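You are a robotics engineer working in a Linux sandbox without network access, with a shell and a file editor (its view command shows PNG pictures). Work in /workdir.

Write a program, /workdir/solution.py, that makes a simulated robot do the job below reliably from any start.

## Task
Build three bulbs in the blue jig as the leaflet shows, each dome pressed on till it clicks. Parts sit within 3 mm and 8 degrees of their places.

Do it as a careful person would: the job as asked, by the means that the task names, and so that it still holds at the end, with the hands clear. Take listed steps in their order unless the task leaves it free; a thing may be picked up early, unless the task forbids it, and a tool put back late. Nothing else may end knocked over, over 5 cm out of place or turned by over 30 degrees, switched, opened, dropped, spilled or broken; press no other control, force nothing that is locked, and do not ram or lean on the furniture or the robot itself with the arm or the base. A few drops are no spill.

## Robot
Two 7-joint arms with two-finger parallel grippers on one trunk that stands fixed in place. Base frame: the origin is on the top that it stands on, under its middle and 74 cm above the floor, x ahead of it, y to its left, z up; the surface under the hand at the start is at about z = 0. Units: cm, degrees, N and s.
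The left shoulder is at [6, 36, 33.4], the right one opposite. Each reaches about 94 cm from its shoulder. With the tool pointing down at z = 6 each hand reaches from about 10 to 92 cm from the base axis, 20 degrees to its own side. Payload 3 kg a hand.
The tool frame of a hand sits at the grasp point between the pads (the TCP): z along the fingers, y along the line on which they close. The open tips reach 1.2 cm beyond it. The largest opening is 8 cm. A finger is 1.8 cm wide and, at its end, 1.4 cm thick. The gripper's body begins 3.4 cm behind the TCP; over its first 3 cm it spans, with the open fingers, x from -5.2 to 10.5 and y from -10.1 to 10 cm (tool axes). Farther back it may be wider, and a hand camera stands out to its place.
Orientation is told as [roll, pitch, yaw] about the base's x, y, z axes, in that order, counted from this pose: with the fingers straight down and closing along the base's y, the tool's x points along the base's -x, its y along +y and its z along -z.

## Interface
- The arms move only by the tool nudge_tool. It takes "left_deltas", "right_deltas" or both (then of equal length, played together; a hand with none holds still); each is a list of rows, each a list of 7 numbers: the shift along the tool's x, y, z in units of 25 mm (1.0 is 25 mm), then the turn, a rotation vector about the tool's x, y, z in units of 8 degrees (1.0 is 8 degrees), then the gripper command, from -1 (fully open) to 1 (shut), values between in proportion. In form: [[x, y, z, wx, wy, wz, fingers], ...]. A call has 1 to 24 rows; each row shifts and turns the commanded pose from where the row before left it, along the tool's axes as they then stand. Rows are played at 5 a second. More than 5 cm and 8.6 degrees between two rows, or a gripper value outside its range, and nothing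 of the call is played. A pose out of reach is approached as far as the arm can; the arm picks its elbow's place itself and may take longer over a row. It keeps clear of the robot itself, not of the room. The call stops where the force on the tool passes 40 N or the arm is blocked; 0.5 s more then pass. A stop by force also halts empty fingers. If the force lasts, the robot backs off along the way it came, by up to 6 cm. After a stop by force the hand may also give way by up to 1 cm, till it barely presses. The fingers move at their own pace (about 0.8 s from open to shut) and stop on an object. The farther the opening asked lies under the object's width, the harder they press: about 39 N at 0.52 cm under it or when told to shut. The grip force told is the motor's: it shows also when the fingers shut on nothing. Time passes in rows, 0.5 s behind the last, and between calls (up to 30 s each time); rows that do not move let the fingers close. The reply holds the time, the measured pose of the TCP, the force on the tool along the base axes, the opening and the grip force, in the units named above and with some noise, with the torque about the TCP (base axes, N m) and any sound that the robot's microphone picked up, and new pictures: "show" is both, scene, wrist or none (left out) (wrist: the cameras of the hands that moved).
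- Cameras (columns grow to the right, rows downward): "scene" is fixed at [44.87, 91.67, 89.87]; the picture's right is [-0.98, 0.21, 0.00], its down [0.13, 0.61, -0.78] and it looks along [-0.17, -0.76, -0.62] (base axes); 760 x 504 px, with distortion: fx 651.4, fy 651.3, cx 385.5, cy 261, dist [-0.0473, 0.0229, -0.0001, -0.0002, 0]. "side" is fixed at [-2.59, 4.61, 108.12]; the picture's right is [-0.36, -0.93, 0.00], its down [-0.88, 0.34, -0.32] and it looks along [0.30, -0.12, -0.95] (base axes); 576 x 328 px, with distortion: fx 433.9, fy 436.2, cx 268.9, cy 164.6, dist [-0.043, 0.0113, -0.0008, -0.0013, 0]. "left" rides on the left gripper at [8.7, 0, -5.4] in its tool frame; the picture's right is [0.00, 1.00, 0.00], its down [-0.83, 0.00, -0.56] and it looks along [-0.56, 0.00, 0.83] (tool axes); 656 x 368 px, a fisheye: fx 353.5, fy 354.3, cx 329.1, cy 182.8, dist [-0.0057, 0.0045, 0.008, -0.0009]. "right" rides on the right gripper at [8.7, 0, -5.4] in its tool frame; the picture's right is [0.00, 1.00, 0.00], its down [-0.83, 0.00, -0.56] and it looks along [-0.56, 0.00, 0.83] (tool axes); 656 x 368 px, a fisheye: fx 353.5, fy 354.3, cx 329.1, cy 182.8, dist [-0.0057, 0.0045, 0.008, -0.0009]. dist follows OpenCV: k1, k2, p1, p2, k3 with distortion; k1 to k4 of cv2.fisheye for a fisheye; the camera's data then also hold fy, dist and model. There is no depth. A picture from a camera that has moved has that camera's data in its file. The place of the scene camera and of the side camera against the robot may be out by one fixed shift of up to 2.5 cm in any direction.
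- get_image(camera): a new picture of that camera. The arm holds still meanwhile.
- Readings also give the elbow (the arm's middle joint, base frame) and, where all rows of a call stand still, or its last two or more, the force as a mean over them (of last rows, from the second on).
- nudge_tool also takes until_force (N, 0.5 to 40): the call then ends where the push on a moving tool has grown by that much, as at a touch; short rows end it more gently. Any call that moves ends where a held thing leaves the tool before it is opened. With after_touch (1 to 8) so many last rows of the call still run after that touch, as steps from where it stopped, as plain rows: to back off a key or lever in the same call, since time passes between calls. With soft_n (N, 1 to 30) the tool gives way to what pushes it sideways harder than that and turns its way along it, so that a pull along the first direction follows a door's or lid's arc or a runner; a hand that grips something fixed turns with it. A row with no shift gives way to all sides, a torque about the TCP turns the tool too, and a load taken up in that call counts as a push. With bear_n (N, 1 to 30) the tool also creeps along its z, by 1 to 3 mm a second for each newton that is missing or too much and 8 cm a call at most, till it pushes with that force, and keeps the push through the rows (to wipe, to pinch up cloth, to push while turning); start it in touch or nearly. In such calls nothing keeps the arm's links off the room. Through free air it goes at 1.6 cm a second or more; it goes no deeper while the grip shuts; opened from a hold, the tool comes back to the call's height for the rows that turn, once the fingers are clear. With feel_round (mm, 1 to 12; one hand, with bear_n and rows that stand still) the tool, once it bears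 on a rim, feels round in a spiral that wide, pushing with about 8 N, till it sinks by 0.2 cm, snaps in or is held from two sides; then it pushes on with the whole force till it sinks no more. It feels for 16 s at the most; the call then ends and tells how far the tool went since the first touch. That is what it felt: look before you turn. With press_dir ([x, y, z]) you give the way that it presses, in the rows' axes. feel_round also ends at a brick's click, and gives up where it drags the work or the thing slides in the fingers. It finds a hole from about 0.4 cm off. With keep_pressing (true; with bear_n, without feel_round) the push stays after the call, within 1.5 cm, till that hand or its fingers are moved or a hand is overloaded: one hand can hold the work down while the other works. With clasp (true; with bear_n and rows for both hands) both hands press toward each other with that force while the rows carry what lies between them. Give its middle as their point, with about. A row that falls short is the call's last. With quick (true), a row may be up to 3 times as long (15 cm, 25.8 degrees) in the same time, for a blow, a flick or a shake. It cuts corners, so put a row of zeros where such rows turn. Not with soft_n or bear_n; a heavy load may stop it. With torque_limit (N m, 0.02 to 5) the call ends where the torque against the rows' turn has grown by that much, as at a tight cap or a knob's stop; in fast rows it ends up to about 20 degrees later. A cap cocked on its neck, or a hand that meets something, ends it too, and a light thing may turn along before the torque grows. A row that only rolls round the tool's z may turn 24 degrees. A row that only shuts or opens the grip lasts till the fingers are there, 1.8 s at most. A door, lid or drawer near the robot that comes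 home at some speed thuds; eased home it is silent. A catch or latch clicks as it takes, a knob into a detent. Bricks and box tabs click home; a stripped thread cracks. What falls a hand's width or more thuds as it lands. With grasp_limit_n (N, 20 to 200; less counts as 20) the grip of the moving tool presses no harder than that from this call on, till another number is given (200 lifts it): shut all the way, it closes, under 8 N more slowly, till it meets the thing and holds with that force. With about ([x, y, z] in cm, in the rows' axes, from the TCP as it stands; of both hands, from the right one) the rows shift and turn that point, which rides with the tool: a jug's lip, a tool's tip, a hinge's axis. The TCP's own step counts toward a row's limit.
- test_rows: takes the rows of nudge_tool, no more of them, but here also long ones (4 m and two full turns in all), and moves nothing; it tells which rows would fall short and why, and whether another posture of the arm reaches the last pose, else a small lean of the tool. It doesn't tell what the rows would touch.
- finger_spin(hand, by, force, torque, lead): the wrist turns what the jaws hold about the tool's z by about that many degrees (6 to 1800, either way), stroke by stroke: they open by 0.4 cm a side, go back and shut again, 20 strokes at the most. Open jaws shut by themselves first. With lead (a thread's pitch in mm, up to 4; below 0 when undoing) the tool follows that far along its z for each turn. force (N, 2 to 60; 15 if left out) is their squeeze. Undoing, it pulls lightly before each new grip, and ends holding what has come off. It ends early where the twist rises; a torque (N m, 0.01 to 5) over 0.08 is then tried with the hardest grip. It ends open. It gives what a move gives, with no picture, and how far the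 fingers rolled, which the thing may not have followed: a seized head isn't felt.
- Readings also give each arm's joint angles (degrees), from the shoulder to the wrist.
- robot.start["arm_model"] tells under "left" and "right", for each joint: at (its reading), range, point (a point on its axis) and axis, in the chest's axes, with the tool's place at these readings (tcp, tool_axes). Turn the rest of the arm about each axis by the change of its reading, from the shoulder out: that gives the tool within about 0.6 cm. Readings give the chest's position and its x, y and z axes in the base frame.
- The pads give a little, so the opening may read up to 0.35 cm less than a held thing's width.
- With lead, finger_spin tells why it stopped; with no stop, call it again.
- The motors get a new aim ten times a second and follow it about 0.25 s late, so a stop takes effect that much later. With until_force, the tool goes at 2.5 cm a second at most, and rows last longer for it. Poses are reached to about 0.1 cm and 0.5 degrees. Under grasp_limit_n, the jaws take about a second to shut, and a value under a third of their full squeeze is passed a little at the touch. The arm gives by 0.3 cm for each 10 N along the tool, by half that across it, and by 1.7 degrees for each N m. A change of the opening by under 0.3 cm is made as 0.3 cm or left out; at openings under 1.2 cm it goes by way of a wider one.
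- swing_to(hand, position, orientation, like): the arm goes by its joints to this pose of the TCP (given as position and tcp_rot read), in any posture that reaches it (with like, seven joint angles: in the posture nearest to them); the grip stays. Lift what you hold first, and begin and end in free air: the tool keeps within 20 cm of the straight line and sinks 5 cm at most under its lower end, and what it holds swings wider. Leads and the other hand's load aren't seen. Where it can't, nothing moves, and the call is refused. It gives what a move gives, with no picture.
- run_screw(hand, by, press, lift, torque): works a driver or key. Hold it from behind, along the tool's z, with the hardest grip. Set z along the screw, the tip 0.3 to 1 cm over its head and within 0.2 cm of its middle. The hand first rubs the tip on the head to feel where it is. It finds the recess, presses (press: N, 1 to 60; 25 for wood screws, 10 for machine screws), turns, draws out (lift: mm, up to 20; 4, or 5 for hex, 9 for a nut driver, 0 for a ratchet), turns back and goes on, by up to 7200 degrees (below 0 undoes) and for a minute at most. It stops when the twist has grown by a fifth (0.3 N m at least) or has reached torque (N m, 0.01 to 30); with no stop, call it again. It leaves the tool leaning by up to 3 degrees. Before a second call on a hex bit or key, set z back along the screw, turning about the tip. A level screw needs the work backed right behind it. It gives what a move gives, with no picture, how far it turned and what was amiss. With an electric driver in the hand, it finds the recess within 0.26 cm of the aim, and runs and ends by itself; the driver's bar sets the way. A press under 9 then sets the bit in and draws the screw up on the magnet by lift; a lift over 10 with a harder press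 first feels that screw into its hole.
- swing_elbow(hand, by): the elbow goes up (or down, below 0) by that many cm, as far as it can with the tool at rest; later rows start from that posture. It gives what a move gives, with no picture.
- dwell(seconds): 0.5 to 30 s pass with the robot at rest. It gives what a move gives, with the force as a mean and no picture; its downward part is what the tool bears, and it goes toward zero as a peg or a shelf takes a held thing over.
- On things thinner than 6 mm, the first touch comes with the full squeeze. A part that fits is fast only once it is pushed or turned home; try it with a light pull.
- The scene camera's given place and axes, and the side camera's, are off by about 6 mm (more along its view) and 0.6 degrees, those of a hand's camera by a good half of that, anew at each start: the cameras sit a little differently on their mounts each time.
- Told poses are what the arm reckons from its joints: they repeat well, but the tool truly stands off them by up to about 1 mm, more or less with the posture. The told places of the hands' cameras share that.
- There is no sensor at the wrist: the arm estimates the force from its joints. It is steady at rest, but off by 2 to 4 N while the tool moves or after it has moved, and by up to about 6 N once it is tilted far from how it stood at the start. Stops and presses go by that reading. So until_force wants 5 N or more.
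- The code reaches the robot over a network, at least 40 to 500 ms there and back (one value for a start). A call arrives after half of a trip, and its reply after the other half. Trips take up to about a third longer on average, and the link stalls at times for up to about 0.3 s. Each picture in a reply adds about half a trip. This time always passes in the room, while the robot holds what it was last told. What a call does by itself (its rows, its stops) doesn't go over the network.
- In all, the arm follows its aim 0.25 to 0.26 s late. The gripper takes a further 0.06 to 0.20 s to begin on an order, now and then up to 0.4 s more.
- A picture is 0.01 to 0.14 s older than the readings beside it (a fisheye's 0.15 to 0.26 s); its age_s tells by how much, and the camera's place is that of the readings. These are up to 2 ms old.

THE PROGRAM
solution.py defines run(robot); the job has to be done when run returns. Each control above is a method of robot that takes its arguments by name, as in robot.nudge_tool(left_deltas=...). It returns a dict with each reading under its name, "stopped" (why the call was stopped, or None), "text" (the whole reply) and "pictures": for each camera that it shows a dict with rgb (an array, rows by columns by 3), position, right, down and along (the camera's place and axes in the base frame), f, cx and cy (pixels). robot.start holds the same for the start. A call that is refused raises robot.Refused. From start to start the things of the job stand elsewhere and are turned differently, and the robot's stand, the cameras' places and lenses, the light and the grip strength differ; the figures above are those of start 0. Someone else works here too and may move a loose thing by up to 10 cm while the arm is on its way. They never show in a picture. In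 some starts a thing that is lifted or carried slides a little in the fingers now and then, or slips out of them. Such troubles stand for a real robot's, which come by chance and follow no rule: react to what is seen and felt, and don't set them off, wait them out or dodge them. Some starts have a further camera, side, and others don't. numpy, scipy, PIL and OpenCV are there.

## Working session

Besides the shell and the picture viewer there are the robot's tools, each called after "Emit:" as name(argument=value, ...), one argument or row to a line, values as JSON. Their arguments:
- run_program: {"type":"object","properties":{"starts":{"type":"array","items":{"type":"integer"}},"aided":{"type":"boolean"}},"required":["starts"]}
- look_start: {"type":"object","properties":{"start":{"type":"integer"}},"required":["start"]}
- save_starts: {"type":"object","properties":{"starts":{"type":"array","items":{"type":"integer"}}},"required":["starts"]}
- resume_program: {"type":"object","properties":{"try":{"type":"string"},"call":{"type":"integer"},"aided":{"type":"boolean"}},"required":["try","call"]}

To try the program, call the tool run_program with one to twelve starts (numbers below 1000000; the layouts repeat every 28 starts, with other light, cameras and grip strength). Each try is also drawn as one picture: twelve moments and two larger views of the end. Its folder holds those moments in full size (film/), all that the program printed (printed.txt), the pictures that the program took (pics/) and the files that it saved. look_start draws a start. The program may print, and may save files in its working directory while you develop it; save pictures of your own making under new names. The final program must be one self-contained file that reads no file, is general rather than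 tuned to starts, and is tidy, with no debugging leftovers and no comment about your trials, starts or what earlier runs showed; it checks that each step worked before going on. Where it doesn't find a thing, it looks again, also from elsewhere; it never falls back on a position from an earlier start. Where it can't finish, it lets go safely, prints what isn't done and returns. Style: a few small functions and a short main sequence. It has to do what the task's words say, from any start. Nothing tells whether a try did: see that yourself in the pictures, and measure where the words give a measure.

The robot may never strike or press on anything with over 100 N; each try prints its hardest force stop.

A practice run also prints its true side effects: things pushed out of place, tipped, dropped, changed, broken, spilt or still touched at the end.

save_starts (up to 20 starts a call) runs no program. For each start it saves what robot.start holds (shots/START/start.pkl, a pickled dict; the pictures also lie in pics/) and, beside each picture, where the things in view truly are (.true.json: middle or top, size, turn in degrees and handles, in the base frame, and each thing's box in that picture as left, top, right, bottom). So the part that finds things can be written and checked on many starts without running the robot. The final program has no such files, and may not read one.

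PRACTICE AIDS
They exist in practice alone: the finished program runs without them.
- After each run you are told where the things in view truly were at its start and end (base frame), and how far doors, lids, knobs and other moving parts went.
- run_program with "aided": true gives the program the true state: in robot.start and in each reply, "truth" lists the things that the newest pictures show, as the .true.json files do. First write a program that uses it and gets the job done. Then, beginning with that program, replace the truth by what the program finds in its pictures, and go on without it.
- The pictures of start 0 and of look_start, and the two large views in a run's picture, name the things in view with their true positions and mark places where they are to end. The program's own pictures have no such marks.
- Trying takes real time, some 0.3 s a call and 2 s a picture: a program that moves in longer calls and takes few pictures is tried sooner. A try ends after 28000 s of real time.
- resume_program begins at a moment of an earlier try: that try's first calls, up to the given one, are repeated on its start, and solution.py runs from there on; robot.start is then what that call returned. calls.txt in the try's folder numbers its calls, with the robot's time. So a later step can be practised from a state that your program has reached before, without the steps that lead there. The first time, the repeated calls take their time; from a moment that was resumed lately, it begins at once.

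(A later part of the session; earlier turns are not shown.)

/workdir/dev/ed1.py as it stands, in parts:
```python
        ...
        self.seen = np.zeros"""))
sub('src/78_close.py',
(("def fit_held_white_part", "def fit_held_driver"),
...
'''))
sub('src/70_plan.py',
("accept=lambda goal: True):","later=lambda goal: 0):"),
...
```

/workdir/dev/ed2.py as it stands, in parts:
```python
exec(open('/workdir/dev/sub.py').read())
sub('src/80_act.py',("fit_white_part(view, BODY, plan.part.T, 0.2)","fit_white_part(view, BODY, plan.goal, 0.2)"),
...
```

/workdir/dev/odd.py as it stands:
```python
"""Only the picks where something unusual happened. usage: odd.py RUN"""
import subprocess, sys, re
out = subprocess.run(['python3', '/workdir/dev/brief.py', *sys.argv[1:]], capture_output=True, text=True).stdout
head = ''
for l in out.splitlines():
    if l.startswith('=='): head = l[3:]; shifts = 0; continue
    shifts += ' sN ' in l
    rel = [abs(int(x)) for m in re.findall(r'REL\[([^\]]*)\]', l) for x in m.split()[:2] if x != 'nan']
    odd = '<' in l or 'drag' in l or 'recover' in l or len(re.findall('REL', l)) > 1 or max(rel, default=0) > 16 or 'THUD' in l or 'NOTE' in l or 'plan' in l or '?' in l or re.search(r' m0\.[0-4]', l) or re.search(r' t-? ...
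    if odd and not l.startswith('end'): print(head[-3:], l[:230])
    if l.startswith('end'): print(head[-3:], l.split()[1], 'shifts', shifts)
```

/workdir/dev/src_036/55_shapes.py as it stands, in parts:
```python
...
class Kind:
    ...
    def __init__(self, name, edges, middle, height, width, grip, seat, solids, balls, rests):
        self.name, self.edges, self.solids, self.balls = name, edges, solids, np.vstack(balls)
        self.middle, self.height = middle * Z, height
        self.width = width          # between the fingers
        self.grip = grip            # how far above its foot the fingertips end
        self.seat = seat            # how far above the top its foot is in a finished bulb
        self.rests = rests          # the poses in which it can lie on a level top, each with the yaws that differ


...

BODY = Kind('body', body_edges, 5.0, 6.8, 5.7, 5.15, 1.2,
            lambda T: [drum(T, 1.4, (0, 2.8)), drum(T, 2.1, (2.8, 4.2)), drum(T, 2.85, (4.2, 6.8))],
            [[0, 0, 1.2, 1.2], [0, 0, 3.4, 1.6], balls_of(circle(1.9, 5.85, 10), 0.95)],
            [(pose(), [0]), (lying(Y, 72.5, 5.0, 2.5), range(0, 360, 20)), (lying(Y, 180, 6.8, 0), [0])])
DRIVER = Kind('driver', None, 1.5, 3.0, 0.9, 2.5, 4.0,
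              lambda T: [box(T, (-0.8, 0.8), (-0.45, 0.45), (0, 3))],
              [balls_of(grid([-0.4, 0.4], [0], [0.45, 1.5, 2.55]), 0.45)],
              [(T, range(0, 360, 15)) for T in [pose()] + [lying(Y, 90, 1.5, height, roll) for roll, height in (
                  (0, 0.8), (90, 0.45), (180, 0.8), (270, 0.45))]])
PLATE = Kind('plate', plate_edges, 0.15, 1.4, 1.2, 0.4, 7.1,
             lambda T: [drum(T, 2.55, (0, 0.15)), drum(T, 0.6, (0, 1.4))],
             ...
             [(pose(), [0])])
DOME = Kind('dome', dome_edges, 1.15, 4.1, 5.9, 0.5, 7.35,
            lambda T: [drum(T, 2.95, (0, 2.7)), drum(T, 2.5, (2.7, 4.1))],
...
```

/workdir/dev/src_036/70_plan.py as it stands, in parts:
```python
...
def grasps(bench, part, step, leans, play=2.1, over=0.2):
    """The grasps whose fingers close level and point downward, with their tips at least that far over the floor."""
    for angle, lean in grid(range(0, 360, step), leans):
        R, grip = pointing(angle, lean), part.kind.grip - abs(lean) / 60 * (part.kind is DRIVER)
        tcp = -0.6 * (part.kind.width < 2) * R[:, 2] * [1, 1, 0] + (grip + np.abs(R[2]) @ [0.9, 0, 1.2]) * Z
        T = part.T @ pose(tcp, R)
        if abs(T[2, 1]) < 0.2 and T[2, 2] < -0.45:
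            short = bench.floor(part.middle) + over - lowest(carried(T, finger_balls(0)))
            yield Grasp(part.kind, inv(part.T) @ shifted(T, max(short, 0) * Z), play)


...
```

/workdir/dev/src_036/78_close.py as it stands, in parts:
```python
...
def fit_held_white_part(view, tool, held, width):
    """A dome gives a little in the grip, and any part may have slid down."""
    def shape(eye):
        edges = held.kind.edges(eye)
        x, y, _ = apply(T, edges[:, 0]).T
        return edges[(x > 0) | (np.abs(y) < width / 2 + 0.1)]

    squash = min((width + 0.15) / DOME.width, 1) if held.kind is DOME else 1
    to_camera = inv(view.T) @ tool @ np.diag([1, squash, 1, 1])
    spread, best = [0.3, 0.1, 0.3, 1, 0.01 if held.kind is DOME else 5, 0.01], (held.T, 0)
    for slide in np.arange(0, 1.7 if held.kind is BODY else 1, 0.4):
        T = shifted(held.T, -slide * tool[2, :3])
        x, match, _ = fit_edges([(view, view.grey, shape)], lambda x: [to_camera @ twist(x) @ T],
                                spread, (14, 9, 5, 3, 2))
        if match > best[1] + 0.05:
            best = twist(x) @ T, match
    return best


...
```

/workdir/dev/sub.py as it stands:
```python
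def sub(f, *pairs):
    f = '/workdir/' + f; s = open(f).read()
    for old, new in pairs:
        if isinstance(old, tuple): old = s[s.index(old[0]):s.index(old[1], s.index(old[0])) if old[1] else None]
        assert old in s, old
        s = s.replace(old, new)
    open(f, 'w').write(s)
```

```bash
cd /workdir; cat > /tmp/e.py <<'EOF'
exec(open('/workdir/dev/sub.py').read())
sub('src/55_shapes.py',("        self.grip = grip            # how far above its foot the fingertips end\n","        self.grip = grip            # how far above its foot the fingertips end: along its axis, and across it\n"),
("6.8, 5.7, 5.15, 1.2,","6.8, 5.7, (4.4, 5.3), 1.2,"),("3.0, 0.9, 2.5, 4.0,","3.0, 0.9, (2.5, 1.0), 4.0,"),
("1.4, 1.2, 0.4, 7.1,","1.4, 1.2, (0.4, 0.4), 7.1,"),("4.1, 5.9, 0.5, 7.35,","4.1, 5.9, (0.5, 0.5), 7.35,"))
sub('src/70_plan.py',("part.kind.grip - abs(lean) / 60 * (part.kind is DRIVER)","np.interp(abs(lean), [0, 90], part.kind.grip)"))
sub('src/78_close.py',("np.arange(0, 1.7 if held.kind is BODY else 1, 0.4)","np.arange(0, 2.5 if held.kind is BODY else 1, 0.4)"))
EOF
python3 /tmp/e.py; grep -n "\.grip\b" src/*.py | grep -v "arm.grip" | cut -c1-120
cat > dev/x_bodies.py <<'EOF'

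# ==== dev: bodies only
_fa2 = fit_all
def fit_all(arms, bench, kind):
    if kind is BODY: _fa2(arms, bench, kind)
EOF
./mk.sh dev/log.py dev/x_bodies.py && bash dev/imp.sh
S=($(cat dev/latest_benches.txt)); (timeout 560 python3 dev/t_plan.py ${S[@]:0:14} > /tmp/p3.txt 2>&1 &) ; timeout 560 python3 dev/t_plan.py ${S[@]:14:14} > /tmp/p4.txt 2>&1; sleep 10; cat /tmp/p3.txt /tmp/p4.txt | python3 -c "
import sys,re
for l in sys.stdin: print(l.split()[0], ' '.join(re.findall(r'(?:bo|FAIL)(?:\[[^\]]*\]>\[[^\]]*\])?\S*',l)), end=' | ')"
```

```text
src/55_shapes.py:81:        self.grip = grip            # how far above its foot the fingertips end: along its axis, and
src/70_plan.py:34:        R, grip = pointing(angle, lean), np.interp(abs(lean), [0, 90], part.kind.grip)
imports ok
0 boL2 boL1 boR6/18 | 1 boL4 boL2 boR5 | 2 boL1 boL2 bo[13 25]>[14 13]R10/32 boR2 | 3 boL4/18 boR2 boL1 | 4 boL1 boL2 boL5 | 5 boL3 boR7 boL6/18 | 6 boR5 boR7 boR11/18 | 7 boR2 boR2 bo[14 25]>[14 13]R9/25 boR2 | 8 boR5 boR5 boR6/18 | 9 boL1 boR2 boL2 | 10 boL2 boR2 boL2 | 11 boR3 boR5 boR7 | 12 bo[19 -11]>[12 -13]L5 boL2 boL2 boL2 | 13 boL5/18 boR6 bo[42 -17]>[44 -64]R16/72 bo[46 -68]>[46 -68]R9/40 boR4 | 14 boR2 boL2 boL7 | 15 boL2 boR5 bo[5 -22]>[12 -12]L16/25 boR6 | 16 boL7 boR5 boR10/18 | 17 boL1 boL4/18 bo[34 33]>[46 31]L11/72 boL2 | 18 boR5 boR6 boR9/18 | 19 boR7 boL6 boR9/18 | 20 boL2 boL5 boR5 | 21 boR2 boR4/18 boR2 | 22 boL2 boR2 boL2 | 23 boR4 boL2 bo[37 -9]>[42 -9]R8/25 boR1 | 24 boL2 boL1 bo[23 10]>[50 -49]R16/72 bo[46 -47]>[46 -49]R7/72 boR1 | 25 boR2 boL1 boL5 | 26 boR2 boR2 boL1 | 27 boL2 boL2 boR5 | 
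```

Emit:
run_program(
  starts=[325,269,253,172,173,184,188,113],
  aided=true,
)

```text
start 325: the program ran to its end; ended at 299 s after 171 calls; force stops 0; side effects: none; picture: runs/037_start325/film.png
truly, at the start (base frame, cm): bulb body middle [12.8, -1.1, 3.4], turned -117.0 degrees; bulb driver middle [16.7, 7.4, 1.5], turned 8.0 degrees; diode plate middle [12.6, -17.9, 0.7], turned 159.0 degrees; bulb body middle [34.3, 31.2, 2.0], turned 26.0 degrees; bulb driver middle [10.9, 14.1, 1.5], turned 10.0 degrees; diode plate middle [16.2, -9.8, 0.7], turned 167.0 degrees; bulb body middle [38.8, -2.3, 3.4], turned -133.0 degrees; bulb driver middle [13.4, 10.0, 1.5], turned -10.0 degrees; diode plate middle [19.0, -48.0, 0.7], turned -129.0 degrees; opal dome middle [39.0, -18.4, 2.1], turned -38.0 degrees; opal dome middle [38.9, -40.0, 2.1], turned 93.0 degrees; opal dome middle [52.2, -49.3, 2.1], turned 179.0 degrees; leaflet middle [61.5, -8.7, 13.3], turned -91.0 degrees
truly, at the end (base frame, cm): bulb body middle [29.2, -4.2, 4.6], turned -91.0 degrees; bulb driver middle [16.7, 7.4, 1.5], turned 8.0 degrees; diode plate middle [12.6, -17.9, 0.7], turned 159.0 degrees; bulb body middle [29.2, -21.7, 4.6], turned -89.0 degrees; bulb driver middle [10.9, 14.1, 1.5], turned 10.0 degrees; diode plate middle [16.2, -9.8, 0.7], turned 167.0 degrees; bulb body middle [29.2, -13.0, 4.6], turned -91.0 degrees; bulb driver middle [13.4, 10.0, 1.5], turned -10.0 degrees; diode plate middle [19.0, -48.0, 0.7], turned -129.0 degrees; opal dome middle [39.0, -18.4, 2.1], turned -38.0 degrees; opal dome middle [38.9, -40.0, 2.1], turned 93.0 degrees; opal dome middle [52.2, -49.3, 2.1], turned 179.0 degrees

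start 269: the program ran to its end; ended at 354 s after 172 calls; force stops 0; side effects: none; picture: runs/037_start269/film.png
truly, at the start (base frame, cm): bulb body middle [12.8, -1.1, 3.4], turned -117.0 degrees; bulb driver middle [16.7, 7.4, 1.5], turned 8.0 degrees; diode plate middle [12.6, -17.9, 0.7], turned 159.0 degrees; bulb body middle [34.3, 31.2, 2.0], turned 26.0 degrees; bulb driver middle [10.9, 14.1, 1.5], turned 10.0 degrees; diode plate middle [16.2, -9.8, 0.7], turned 167.0 degrees; bulb body middle [38.8, -2.3, 3.4], turned -133.0 degrees; bulb driver middle [13.4, 10.0, 1.5], turned -10.0 degrees; diode plate middle [19.0, -48.0, 0.7], turned -129.0 degrees; opal dome middle [39.0, -18.4, 2.1], turned -38.0 degrees; opal dome middle [38.8, -40.0, 2.1], turned 93.0 degrees; opal dome middle [52.2, -49.4, 2.1], turned 179.0 degrees; leaflet middle [61.5, -8.7, 13.3], turned -91.0 degrees; scrap tray middle [32.2, 46.0, 1.5], turned -90.0 degrees
truly, at the end (base frame, cm): bulb body middle [29.2, -4.2, 4.6], turned -89.0 degrees; bulb driver middle [16.7, 7.4, 1.5], turned 8.0 degrees; diode plate middle [12.6, -17.9, 0.7], turned 159.0 degrees; bulb body middle [29.2, -21.8, 4.6], turned -90.0 degrees; bulb driver middle [10.9, 14.1, 1.5], turned 10.0 degrees; diode plate middle [16.2, -9.8, 0.7], turned 167.0 degrees; bulb body middle [29.2, -13.0, 4.6], turned -90.0 degrees; bulb driver middle [13.4, 10.0, 1.5], turned -10.0 degrees; diode plate middle [19.0, -48.0, 0.7], turned -129.0 degrees; opal dome middle [39.0, -18.4, 2.1], turned -38.0 degrees; opal dome middle [38.8, -40.0, 2.1], turned 93.0 degrees; opal dome middle [52.2, -49.4, 2.1], turned 179.0 degrees

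start 253: the program ran to its end; ended at 394 s after 217 calls; force stops 0; side effects: none; picture: runs/037_start253/film.png
truly, at the start (base frame, cm): bulb body middle [18.4, 4.2, 3.4], turned -85.0 degrees; bulb driver middle [46.6, -21.0, 1.5], turned 167.0 degrees; diode plate middle [40.2, -25.3, 0.7], turned -142.0 degrees; bulb body middle [42.6, 3.5, 3.4], turned -177.0 degrees; bulb driver middle [9.1, 14.7, 1.5], turned -56.0 degrees; diode plate middle [20.0, -54.0, 0.7], turned -141.0 degrees; bulb body middle [26.6, 21.5, 3.4], turned 66.0 degrees; bulb driver middle [28.0, 6.6, 2.1], turned 98.0 degrees; diode plate middle [19.1, -32.5, 0.7], turned -147.0 degrees; opal dome middle [15.4, -23.4, 2.1], turned 173.0 degrees; opal dome middle [41.5, -41.4, 2.1], turned -128.0 degrees; opal dome middle [30.9, -41.4, 2.1], turned 59.0 degrees; leaflet middle [60.1, -16.6, 13.3], turned -86.0 degrees
truly, at the end (base frame, cm): bulb body middle [29.2, -14.2, 4.6], turned -90.0 degrees; bulb driver middle [46.6, -21.0, 1.5], turned 167.0 degrees; diode plate middle [40.2, -25.3, 0.7], turned -142.0 degrees; bulb body middle [29.2, -23.0, 4.6], turned 89.0 degrees; bulb driver middle [9.1, 14.7, 1.5], turned -56.0 degrees; diode plate middle [20.0, -54.0, 0.7], turned -141.0 degrees; bulb body middle [29.2, -31.7, 4.6], turned 92.0 degrees; bulb driver middle [28.0, 6.6, 2.1], turned 98.0 degrees; diode plate middle [14.1, -11.0, 0.7], turned 159.0 degrees; opal dome middle [15.4, -23.4, 2.1], turned 173.0 degrees; opal dome middle [41.5, -41.4, 2.1], turned -128.0 degrees; opal dome middle [30.9, -41.4, 2.1], turned 59.0 degrees

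start 172: the program ran to its end; ended at 328 s after 189 calls; force stops 0; side effects: none; picture: runs/037_start172/film.png
truly, at the start (base frame, cm): bulb body middle [39.4, -4.5, 3.4], turned 85.0 degrees; bulb driver middle [28.4, 24.3, 2.1], turned 84.0 degrees; diode plate middle [21.1, -38.9, 0.7], turned 30.0 degrees; bulb body middle [22.6, 9.9, 4.0], turned -180.0 degrees; bulb driver middle [16.3, 4.3, 1.5], turned 129.0 degrees; diode plate middle [39.1, -58.5, 0.7], turned 56.0 degrees; bulb body middle [16.0, -9.3, 3.4], turned -91.0 degrees; bulb driver middle [33.1, -5.1, 1.5], turned 110.0 degrees; diode plate middle [30.5, -46.3, 0.7], turned -91.0 degrees; opal dome middle [40.2, -22.1, 2.1], turned -43.0 degrees; opal dome middle [6.9, -16.5, 2.1], turned -79.0 degrees; opal dome middle [39.9, -37.2, 2.1], turned -161.0 degrees; leaflet middle [56.1, -0.2, 13.3], turned -90.0 degrees
truly, at the end (base frame, cm): bulb body middle [29.2, -13.0, 4.6], turned 90.0 degrees; bulb driver middle [28.4, 24.3, 2.1], turned 84.0 degrees; diode plate middle [21.1, -38.9, 0.7], turned 30.0 degrees; bulb body middle [29.2, -21.8, 4.6], turned 89.0 degrees; bulb driver middle [12.2, 13.1, 1.5], turned 30.0 degrees; diode plate middle [39.1, -58.5, 0.7], turned 56.0 degrees; bulb body middle [29.2, -4.2, 4.6], turned -91.0 degrees; bulb driver middle [46.0, 31.0, 1.5], turned 60.0 degrees; diode plate middle [30.5, -46.3, 0.7], turned -91.0 degrees; opal dome middle [40.2, -22.1, 2.1], turned -43.0 degrees; opal dome middle [6.9, -16.5, 2.1], turned -79.0 degrees; opal dome middle [39.9, -37.2, 2.1], turned -161.0 degrees

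start 173: the program ran to its end; ended at 346 s after 195 calls; force stops 0; side effects: none; picture: runs/037_start173/film.png
truly, at the start (base frame, cm): bulb body middle [33.1, 26.3, 3.4], turned -43.0 degrees; bulb driver middle [31.0, -3.7, 1.5], turned -27.0 degrees; diode plate middle [46.0, -52.9, 0.7], turned 176.0 degrees; bulb body middle [8.0, -14.3, 3.4], turned 58.0 degrees; bulb driver middle [19.1, 22.4, 2.1], turned 50.0 degrees; diode plate middle [36.4, -51.3, 0.7], turned 94.0 degrees; bulb body middle [2.2, 17.5, 3.4], turned -175.0 degrees; bulb driver middle [35.8, -1.0, 1.5], turned 153.0 degrees; diode plate middle [5.3, -23.0, 0.7], turned 170.0 degrees; opal dome middle [38.6, -25.4, 2.1], turned 163.0 degrees; opal dome middle [36.1, -34.8, 2.1], turned -164.0 degrees; opal dome middle [19.0, -57.9, 2.1], turned 136.0 degrees; leaflet middle [56.3, -16.3, 13.3], turned -91.0 degrees
truly, at the end (base frame, cm): bulb body middle [24.2, -26.8, 4.6], turned -90.0 degrees; bulb driver middle [41.3, 14.0, 1.5], turned -90.0 degrees; diode plate middle [46.0, -52.9, 0.7], turned 176.0 degrees; bulb body middle [24.2, -9.2, 4.6], turned 90.0 degrees; bulb driver middle [19.1, 22.4, 2.1], turned 50.0 degrees; diode plate middle [36.4, -51.3, 0.7], turned 94.0 degrees; bulb body middle [24.2, -18.0, 4.6], turned -90.0 degrees; bulb driver middle [35.8, -1.0, 1.5], turned 153.0 degrees; diode plate middle [5.3, -23.0, 0.7], turned 170.0 degrees; opal dome middle [38.6, -25.4, 2.1], turned 163.0 degrees; opal dome middle [36.1, -34.8, 2.1], turned -164.0 degrees; opal dome middle [19.0, -57.9, 2.1], turned 136.0 degrees

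start 184: the program ran to its end; ended at 1355 s after 530 calls; force stops 0; side effects: none; picture: runs/037_start184/film.png
truly, at the start (base frame, cm): bulb body middle [41.3, -26.1, 3.4], turned 100.0 degrees; bulb driver middle [53.1, -10.6, 1.5], turned -151.0 degrees; diode plate middle [24.5, -61.8, 0.7], turned 41.0 degrees; bulb body middle [3.7, -17.2, 3.4], turned -53.0 degrees; bulb driver middle [32.6, -16.2, 2.1], turned 172.0 degrees; diode plate middle [42.0, -44.6, 0.7], turned -86.0 degrees; bulb body middle [33.7, -36.8, 3.4], turned -28.0 degrees; bulb driver middle [17.4, -31.5, 1.5], turned -160.0 degrees; diode plate middle [23.1, -78.2, 0.7], turned 129.0 degrees; opal dome middle [42.8, -67.7, 2.1], turned 92.0 degrees; opal dome middle [20.7, -88.8, 2.1], turned 65.0 degrees; opal dome middle [9.7, -54.3, 2.1], turned -133.0 degrees
truly, at the end (base frame, cm): bulb body middle [21.2, -27.0, 2.0], turned 52.0 degrees; bulb driver middle [53.1, -10.6, 1.5], turned -151.0 degrees; diode plate middle [36.2, -79.0, 0.7], turned -18.0 degrees; bulb body middle [29.2, -34.2, 4.6], turned -89.0 degrees; bulb driver middle [44.3, -13.1, 1.5], turned 120.0 degrees; diode plate middle [42.0, -44.6, 0.7], turned -86.0 degrees; bulb body middle [29.2, -43.0, 4.6], turned -89.0 degrees; bulb driver middle [46.4, -1.1, 1.5], turned 150.0 degrees; diode plate middle [23.1, -78.2, 0.7], turned 129.0 degrees; opal dome middle [42.8, -67.7, 2.1], turned 92.0 degrees; opal dome middle [20.7, -88.8, 2.1], turned 65.0 degrees; opal dome middle [9.7, -54.3, 2.1], turned -133.0 degrees
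Not finished, as no body can be brought into the jig: socket 1 lacks its driver, plate, dome; socket 2 lacks its driver, plate, dome; socket 3 lacks its body, driver, plate, dome.

start 188: the program ran to its end; ended at 368 s after 217 calls; force stops 0; side effects: none; picture: runs/037_start188/film.png
truly, at the start (base frame, cm): bulb body middle [21.9, 19.1, 3.4], turned 178.0 degrees; bulb driver middle [37.8, 7.6, 1.5], turned 46.0 degrees; diode plate middle [30.0, -49.9, 0.7], turned 4.0 degrees; bulb body middle [39.4, -27.6, 3.4], turned -104.0 degrees; bulb driver middle [39.4, -5.6, 1.5], turned 89.0 degrees; diode plate middle [18.1, -28.7, 0.7], turned -106.0 degrees; bulb body middle [15.4, 5.7, 3.4], turned -112.0 degrees; bulb driver middle [24.4, 1.4, 2.1], turned -107.0 degrees; diode plate middle [26.6, -72.3, 0.7], turned -180.0 degrees; opal dome middle [14.6, -16.8, 2.1], turned -165.0 degrees; opal dome middle [44.5, -50.5, 2.1], turned 110.0 degrees; leaflet middle [60.4, -10.5, 13.3], turned -85.0 degrees
truly, at the end (base frame, cm): bulb body middle [29.2, -31.8, 4.6], turned 90.0 degrees; bulb driver middle [37.8, 7.6, 1.5], turned 46.0 degrees; diode plate middle [30.0, -49.9, 0.7], turned 4.0 degrees; bulb body middle [29.2, -14.2, 4.6], turned -91.0 degrees; bulb driver middle [39.4, -5.6, 1.5], turned 89.0 degrees; diode plate middle [46.0, 20.9, 0.7], turned -106.0 degrees; bulb body middle [29.2, -23.0, 4.6], turned -90.0 degrees; bulb driver middle [24.4, 1.4, 2.1], turned -107.0 degrees; diode plate middle [26.6, -72.3, 0.7], turned -180.0 degrees; opal dome middle [14.6, -16.8, 2.1], turned -165.0 degrees; opal dome middle [44.5, -50.5, 2.1], turned 110.0 degrees

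start 113: the program ran to its end; ended at 348 s after 172 calls; force stops 0; side effects: none; picture: runs/037_start113/film.png
truly, at the start (base frame, cm): bulb body middle [18.4, 4.2, 3.4], turned -85.0 degrees; bulb driver middle [46.6, -21.0, 1.5], turned 167.0 degrees; diode plate middle [40.2, -25.3, 0.7], turned -142.0 degrees; bulb body middle [42.6, 3.5, 3.4], turned -177.0 degrees; bulb driver middle [9.1, 14.7, 1.5], turned -56.0 degrees; diode plate middle [20.0, -54.0, 0.7], turned -141.0 degrees; bulb body middle [26.6, 21.5, 3.4], turned 66.0 degrees; bulb driver middle [28.0, 6.6, 2.1], turned 98.0 degrees; diode plate middle [19.1, -32.5, 0.7], turned -147.0 degrees; opal dome middle [15.4, -23.4, 2.1], turned 173.0 degrees; opal dome middle [41.5, -41.4, 2.1], turned -128.0 degrees; opal dome middle [30.9, -41.4, 2.1], turned 59.0 degrees; leaflet middle [60.1, -16.6, 13.3], turned -86.0 degrees; scrap tray middle [32.2, 36.0, 1.5], turned -90.0 degrees
truly, at the end (base frame, cm): bulb body middle [29.2, -14.2, 4.6], turned -90.0 degrees; bulb driver middle [46.6, -21.0, 1.5], turned 167.0 degrees; diode plate middle [40.2, -25.3, 0.7], turned -142.0 degrees; bulb body middle [29.2, -23.0, 4.6], turned 89.0 degrees; bulb driver middle [9.1, 14.7, 1.5], turned -56.0 degrees; diode plate middle [20.0, -54.0, 0.7], turned -141.0 degrees; bulb body middle [29.2, -31.8, 4.6], turned 90.0 degrees; bulb driver middle [28.0, 6.6, 2.1], turned 98.0 degrees; diode plate middle [14.1, -10.7, 0.7], turned 154.0 degrees; opal dome middle [15.4, -23.4, 2.1], turned 173.0 degrees; opal dome middle [41.5, -41.4, 2.1], turned -128.0 degrees; opal dome middle [30.9, -41.4, 2.1], turned 59.0 degrees
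```

```bash
cd /workdir && python3 dev/odd.py 037 | head -80
```

```text
113 91 l body (18,4) s0 c3.3 m0.89 REL[-7 0 9] !1.17 t1 t4
113 348.1s shifts 1
172 64 l driver (33,-5) sN c5.2 REFIT-NO <the driver isn't where it was> recover search
172 327.7s shifts 3
173 90 l body (8,-14) s0 c2.0 m0.75 REL[0 -6 -5] !1.18 t0 t5
173 150 l body (33,26) s2 c5.4 RR m0.79 REL[-16 -3 28] !2.80 m0.83 REL[-4 -8 16] !1.20 t-1
173 346.1s shifts 1
184 120 l body (41,-26) s0 c4.9 !4.51 LEFT THE <the left hand didn't get to its place> recover search t-82
184 139 l body (41,-26) s0 c5.4 RRRRRRR m0.24 REL[275 -10 -189] R NO <there is no clear way> recover search RRRRR <the fingers have missed the body> recover search t-52
184 231 l body (4,-17) s0 c5.4 REFIT-NO <the body isn't where it was> recover search t-1
184 287 l driver (33,-16) sN c10.1 m0.90 !0.03 drag !z7.07 R <the body is gone> recover search drag !z7.04 <the body is gone> recover search drag !z7.05 <the body is gone> recover search drag !z7.07 <the body is gone> recover search d
184 436 r body (17,-26) sN c27.8 !z2.28 <something is in the way to the body> recover search
184 451 l body (17,-26) sN c25.2 REFIT-NO <the body isn't where it was> recover search
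184 463 l body (17,-26) sN c26.5 !z2.25 <something is in the way to the body> recover search
184 474 r body (17,-26) sN c29.0 !z2.18 <something is in the way to the body> recover search
184 490 l body (18,-26) sN c29.0 !z2.18 <something is in the way to the body> recover search
184 504 l body (18,-26) sN c30.7 !z2.25 <something is in the way to the body> recover search
184 1355.5s shifts 9
188 94 l body (39,-28) s0 c1.9 m0.83 REL[-23 -5 17] !2.82 m0.86 REL[-3 3 -2] !1.23 t-1 <the body is gone> recover search t-2
188 166 l body (16,1) sN c10.8 m0.27 !0.12 t-33
188 368.3s shifts 2
253 89 l body (18,4) s0 c3.6 m0.81 REL[1 -5 4] !1.17 t-2 t4
253 113 l body (43,4) s1 c0.9 m0.81 REL[6 -4 -9] !1.16 t-1 <the body is gone> recover search
253 144 r body (31,22) sN c16.7 m0.48 !0.51
253 167 r body (45,11) sN c9.6 m0.47 !0.07 t74
253 393.6s shifts 3
269 353.7s shifts 1
325 298.5s shifts 1
```

```bash
cd /workdir && python3 dev/brief.py 037 184 | head -120; diff -r src dev/src_036
```

```text
== 037_start184
 search
67 l driver (17,-31) sN c14.9 m0.91 !-0.01 t-28
95 r body (34,-37) s1 c6.4 m0.85 REL[2 0 -2] !1.14 t0 t-79
120 l body (41,-26) s0 c4.9 !4.51 LEFT THE <the left hand didn't get to its place> recover search t-82
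139 l body (41,-26) s0 c5.4 RRRRRRR m0.24 REL[275 -10 -189] R NO <there is no clear way> recover search RRRRR <the fingers have missed the body> recover search t-52
231 l body (4,-17) s0 c5.4 REFIT-NO <the body isn't where it was> recover search t-1
240 l body (4,-17) s0 c6.0 m0.73 REL[2 -1 -8] !1.27 t2
267 r plate (25,-62) sN c10.3 m0.96 !-0.17
287 l driver (33,-16) sN c10.1 m0.90 !0.03 drag !z7.07 R <the body is gone> recover search drag !z7.04 <the body is gone> recover search drag !z7.05 <the body is gone> recover search drag !z7.07 <the body is gone> recover search drag !z7.04 <the body can't be made out> recover search drag !z7.2 <the left hand didn't get to its place> recover search <the body can't be made out> recover search
436 r body (17,-26) sN c27.8 !z2.28 <something is in the way to the body> recover search
451 l body (17,-26) sN c25.2 REFIT-NO <the body isn't where it was> recover search
463 l body (17,-26) sN c26.5 !z2.25 <something is in the way to the body> recover search
474 r body (17,-26) sN c29.0 !z2.18 <something is in the way to the body> recover search
490 l body (18,-26) sN c29.0 !z2.18 <something is in the way to the body> recover search
504 l body (18,-26) sN c30.7 !z2.25 <something is in the way to the body> recover search
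end 1355.5s real 1693 cpu 779
diff -r src/55_shapes.py dev/src_036/55_shapes.py
81c81
<         self.grip = grip            # how far above its foot the fingertips end: along its axis, and across it
---
>         self.grip = grip            # how far above its foot the fingertips end
91c91
< BODY = Kind('body', body_edges, 5.0, 6.8, 5.7, (4.4, 5.3), 1.2,
---
> BODY = Kind('body', body_edges, 5.0, 6.8, 5.7, 5.15, 1.2,
95c95
< DRIVER = Kind('driver', None, 1.5, 3.0, 0.9, (2.5, 1.0), 4.0,
---
> DRIVER = Kind('driver', None, 1.5, 3.0, 0.9, 2.5, 4.0,
100c100
< PLATE = Kind('plate', plate_edges, 0.15, 1.4, 1.2, (0.4, 0.4), 7.1,
---
> PLATE = Kind('plate', plate_edges, 0.15, 1.4, 1.2, 0.4, 7.1,
104c104
< DOME = Kind('dome', dome_edges, 1.15, 4.1, 5.9, (0.5, 0.5), 7.35,
---
> DOME = Kind('dome', dome_edges, 1.15, 4.1, 5.9, 0.5, 7.35,
diff -r src/70_plan.py dev/src_036/70_plan.py
34c34
<         R, grip = pointing(angle, lean), np.interp(abs(lean), [0, 90], part.kind.grip)
---
>         R, grip = pointing(angle, lean), part.kind.grip - abs(lean) / 60 * (part.kind is DRIVER)
diff -r src/78_close.py dev/src_036/78_close.py
34c34
<     for slide in np.arange(0, 2.5 if held.kind is BODY else 1, 0.4):
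---
>     for slide in np.arange(0, 1.7 if held.kind is BODY else 1, 0.4):
```

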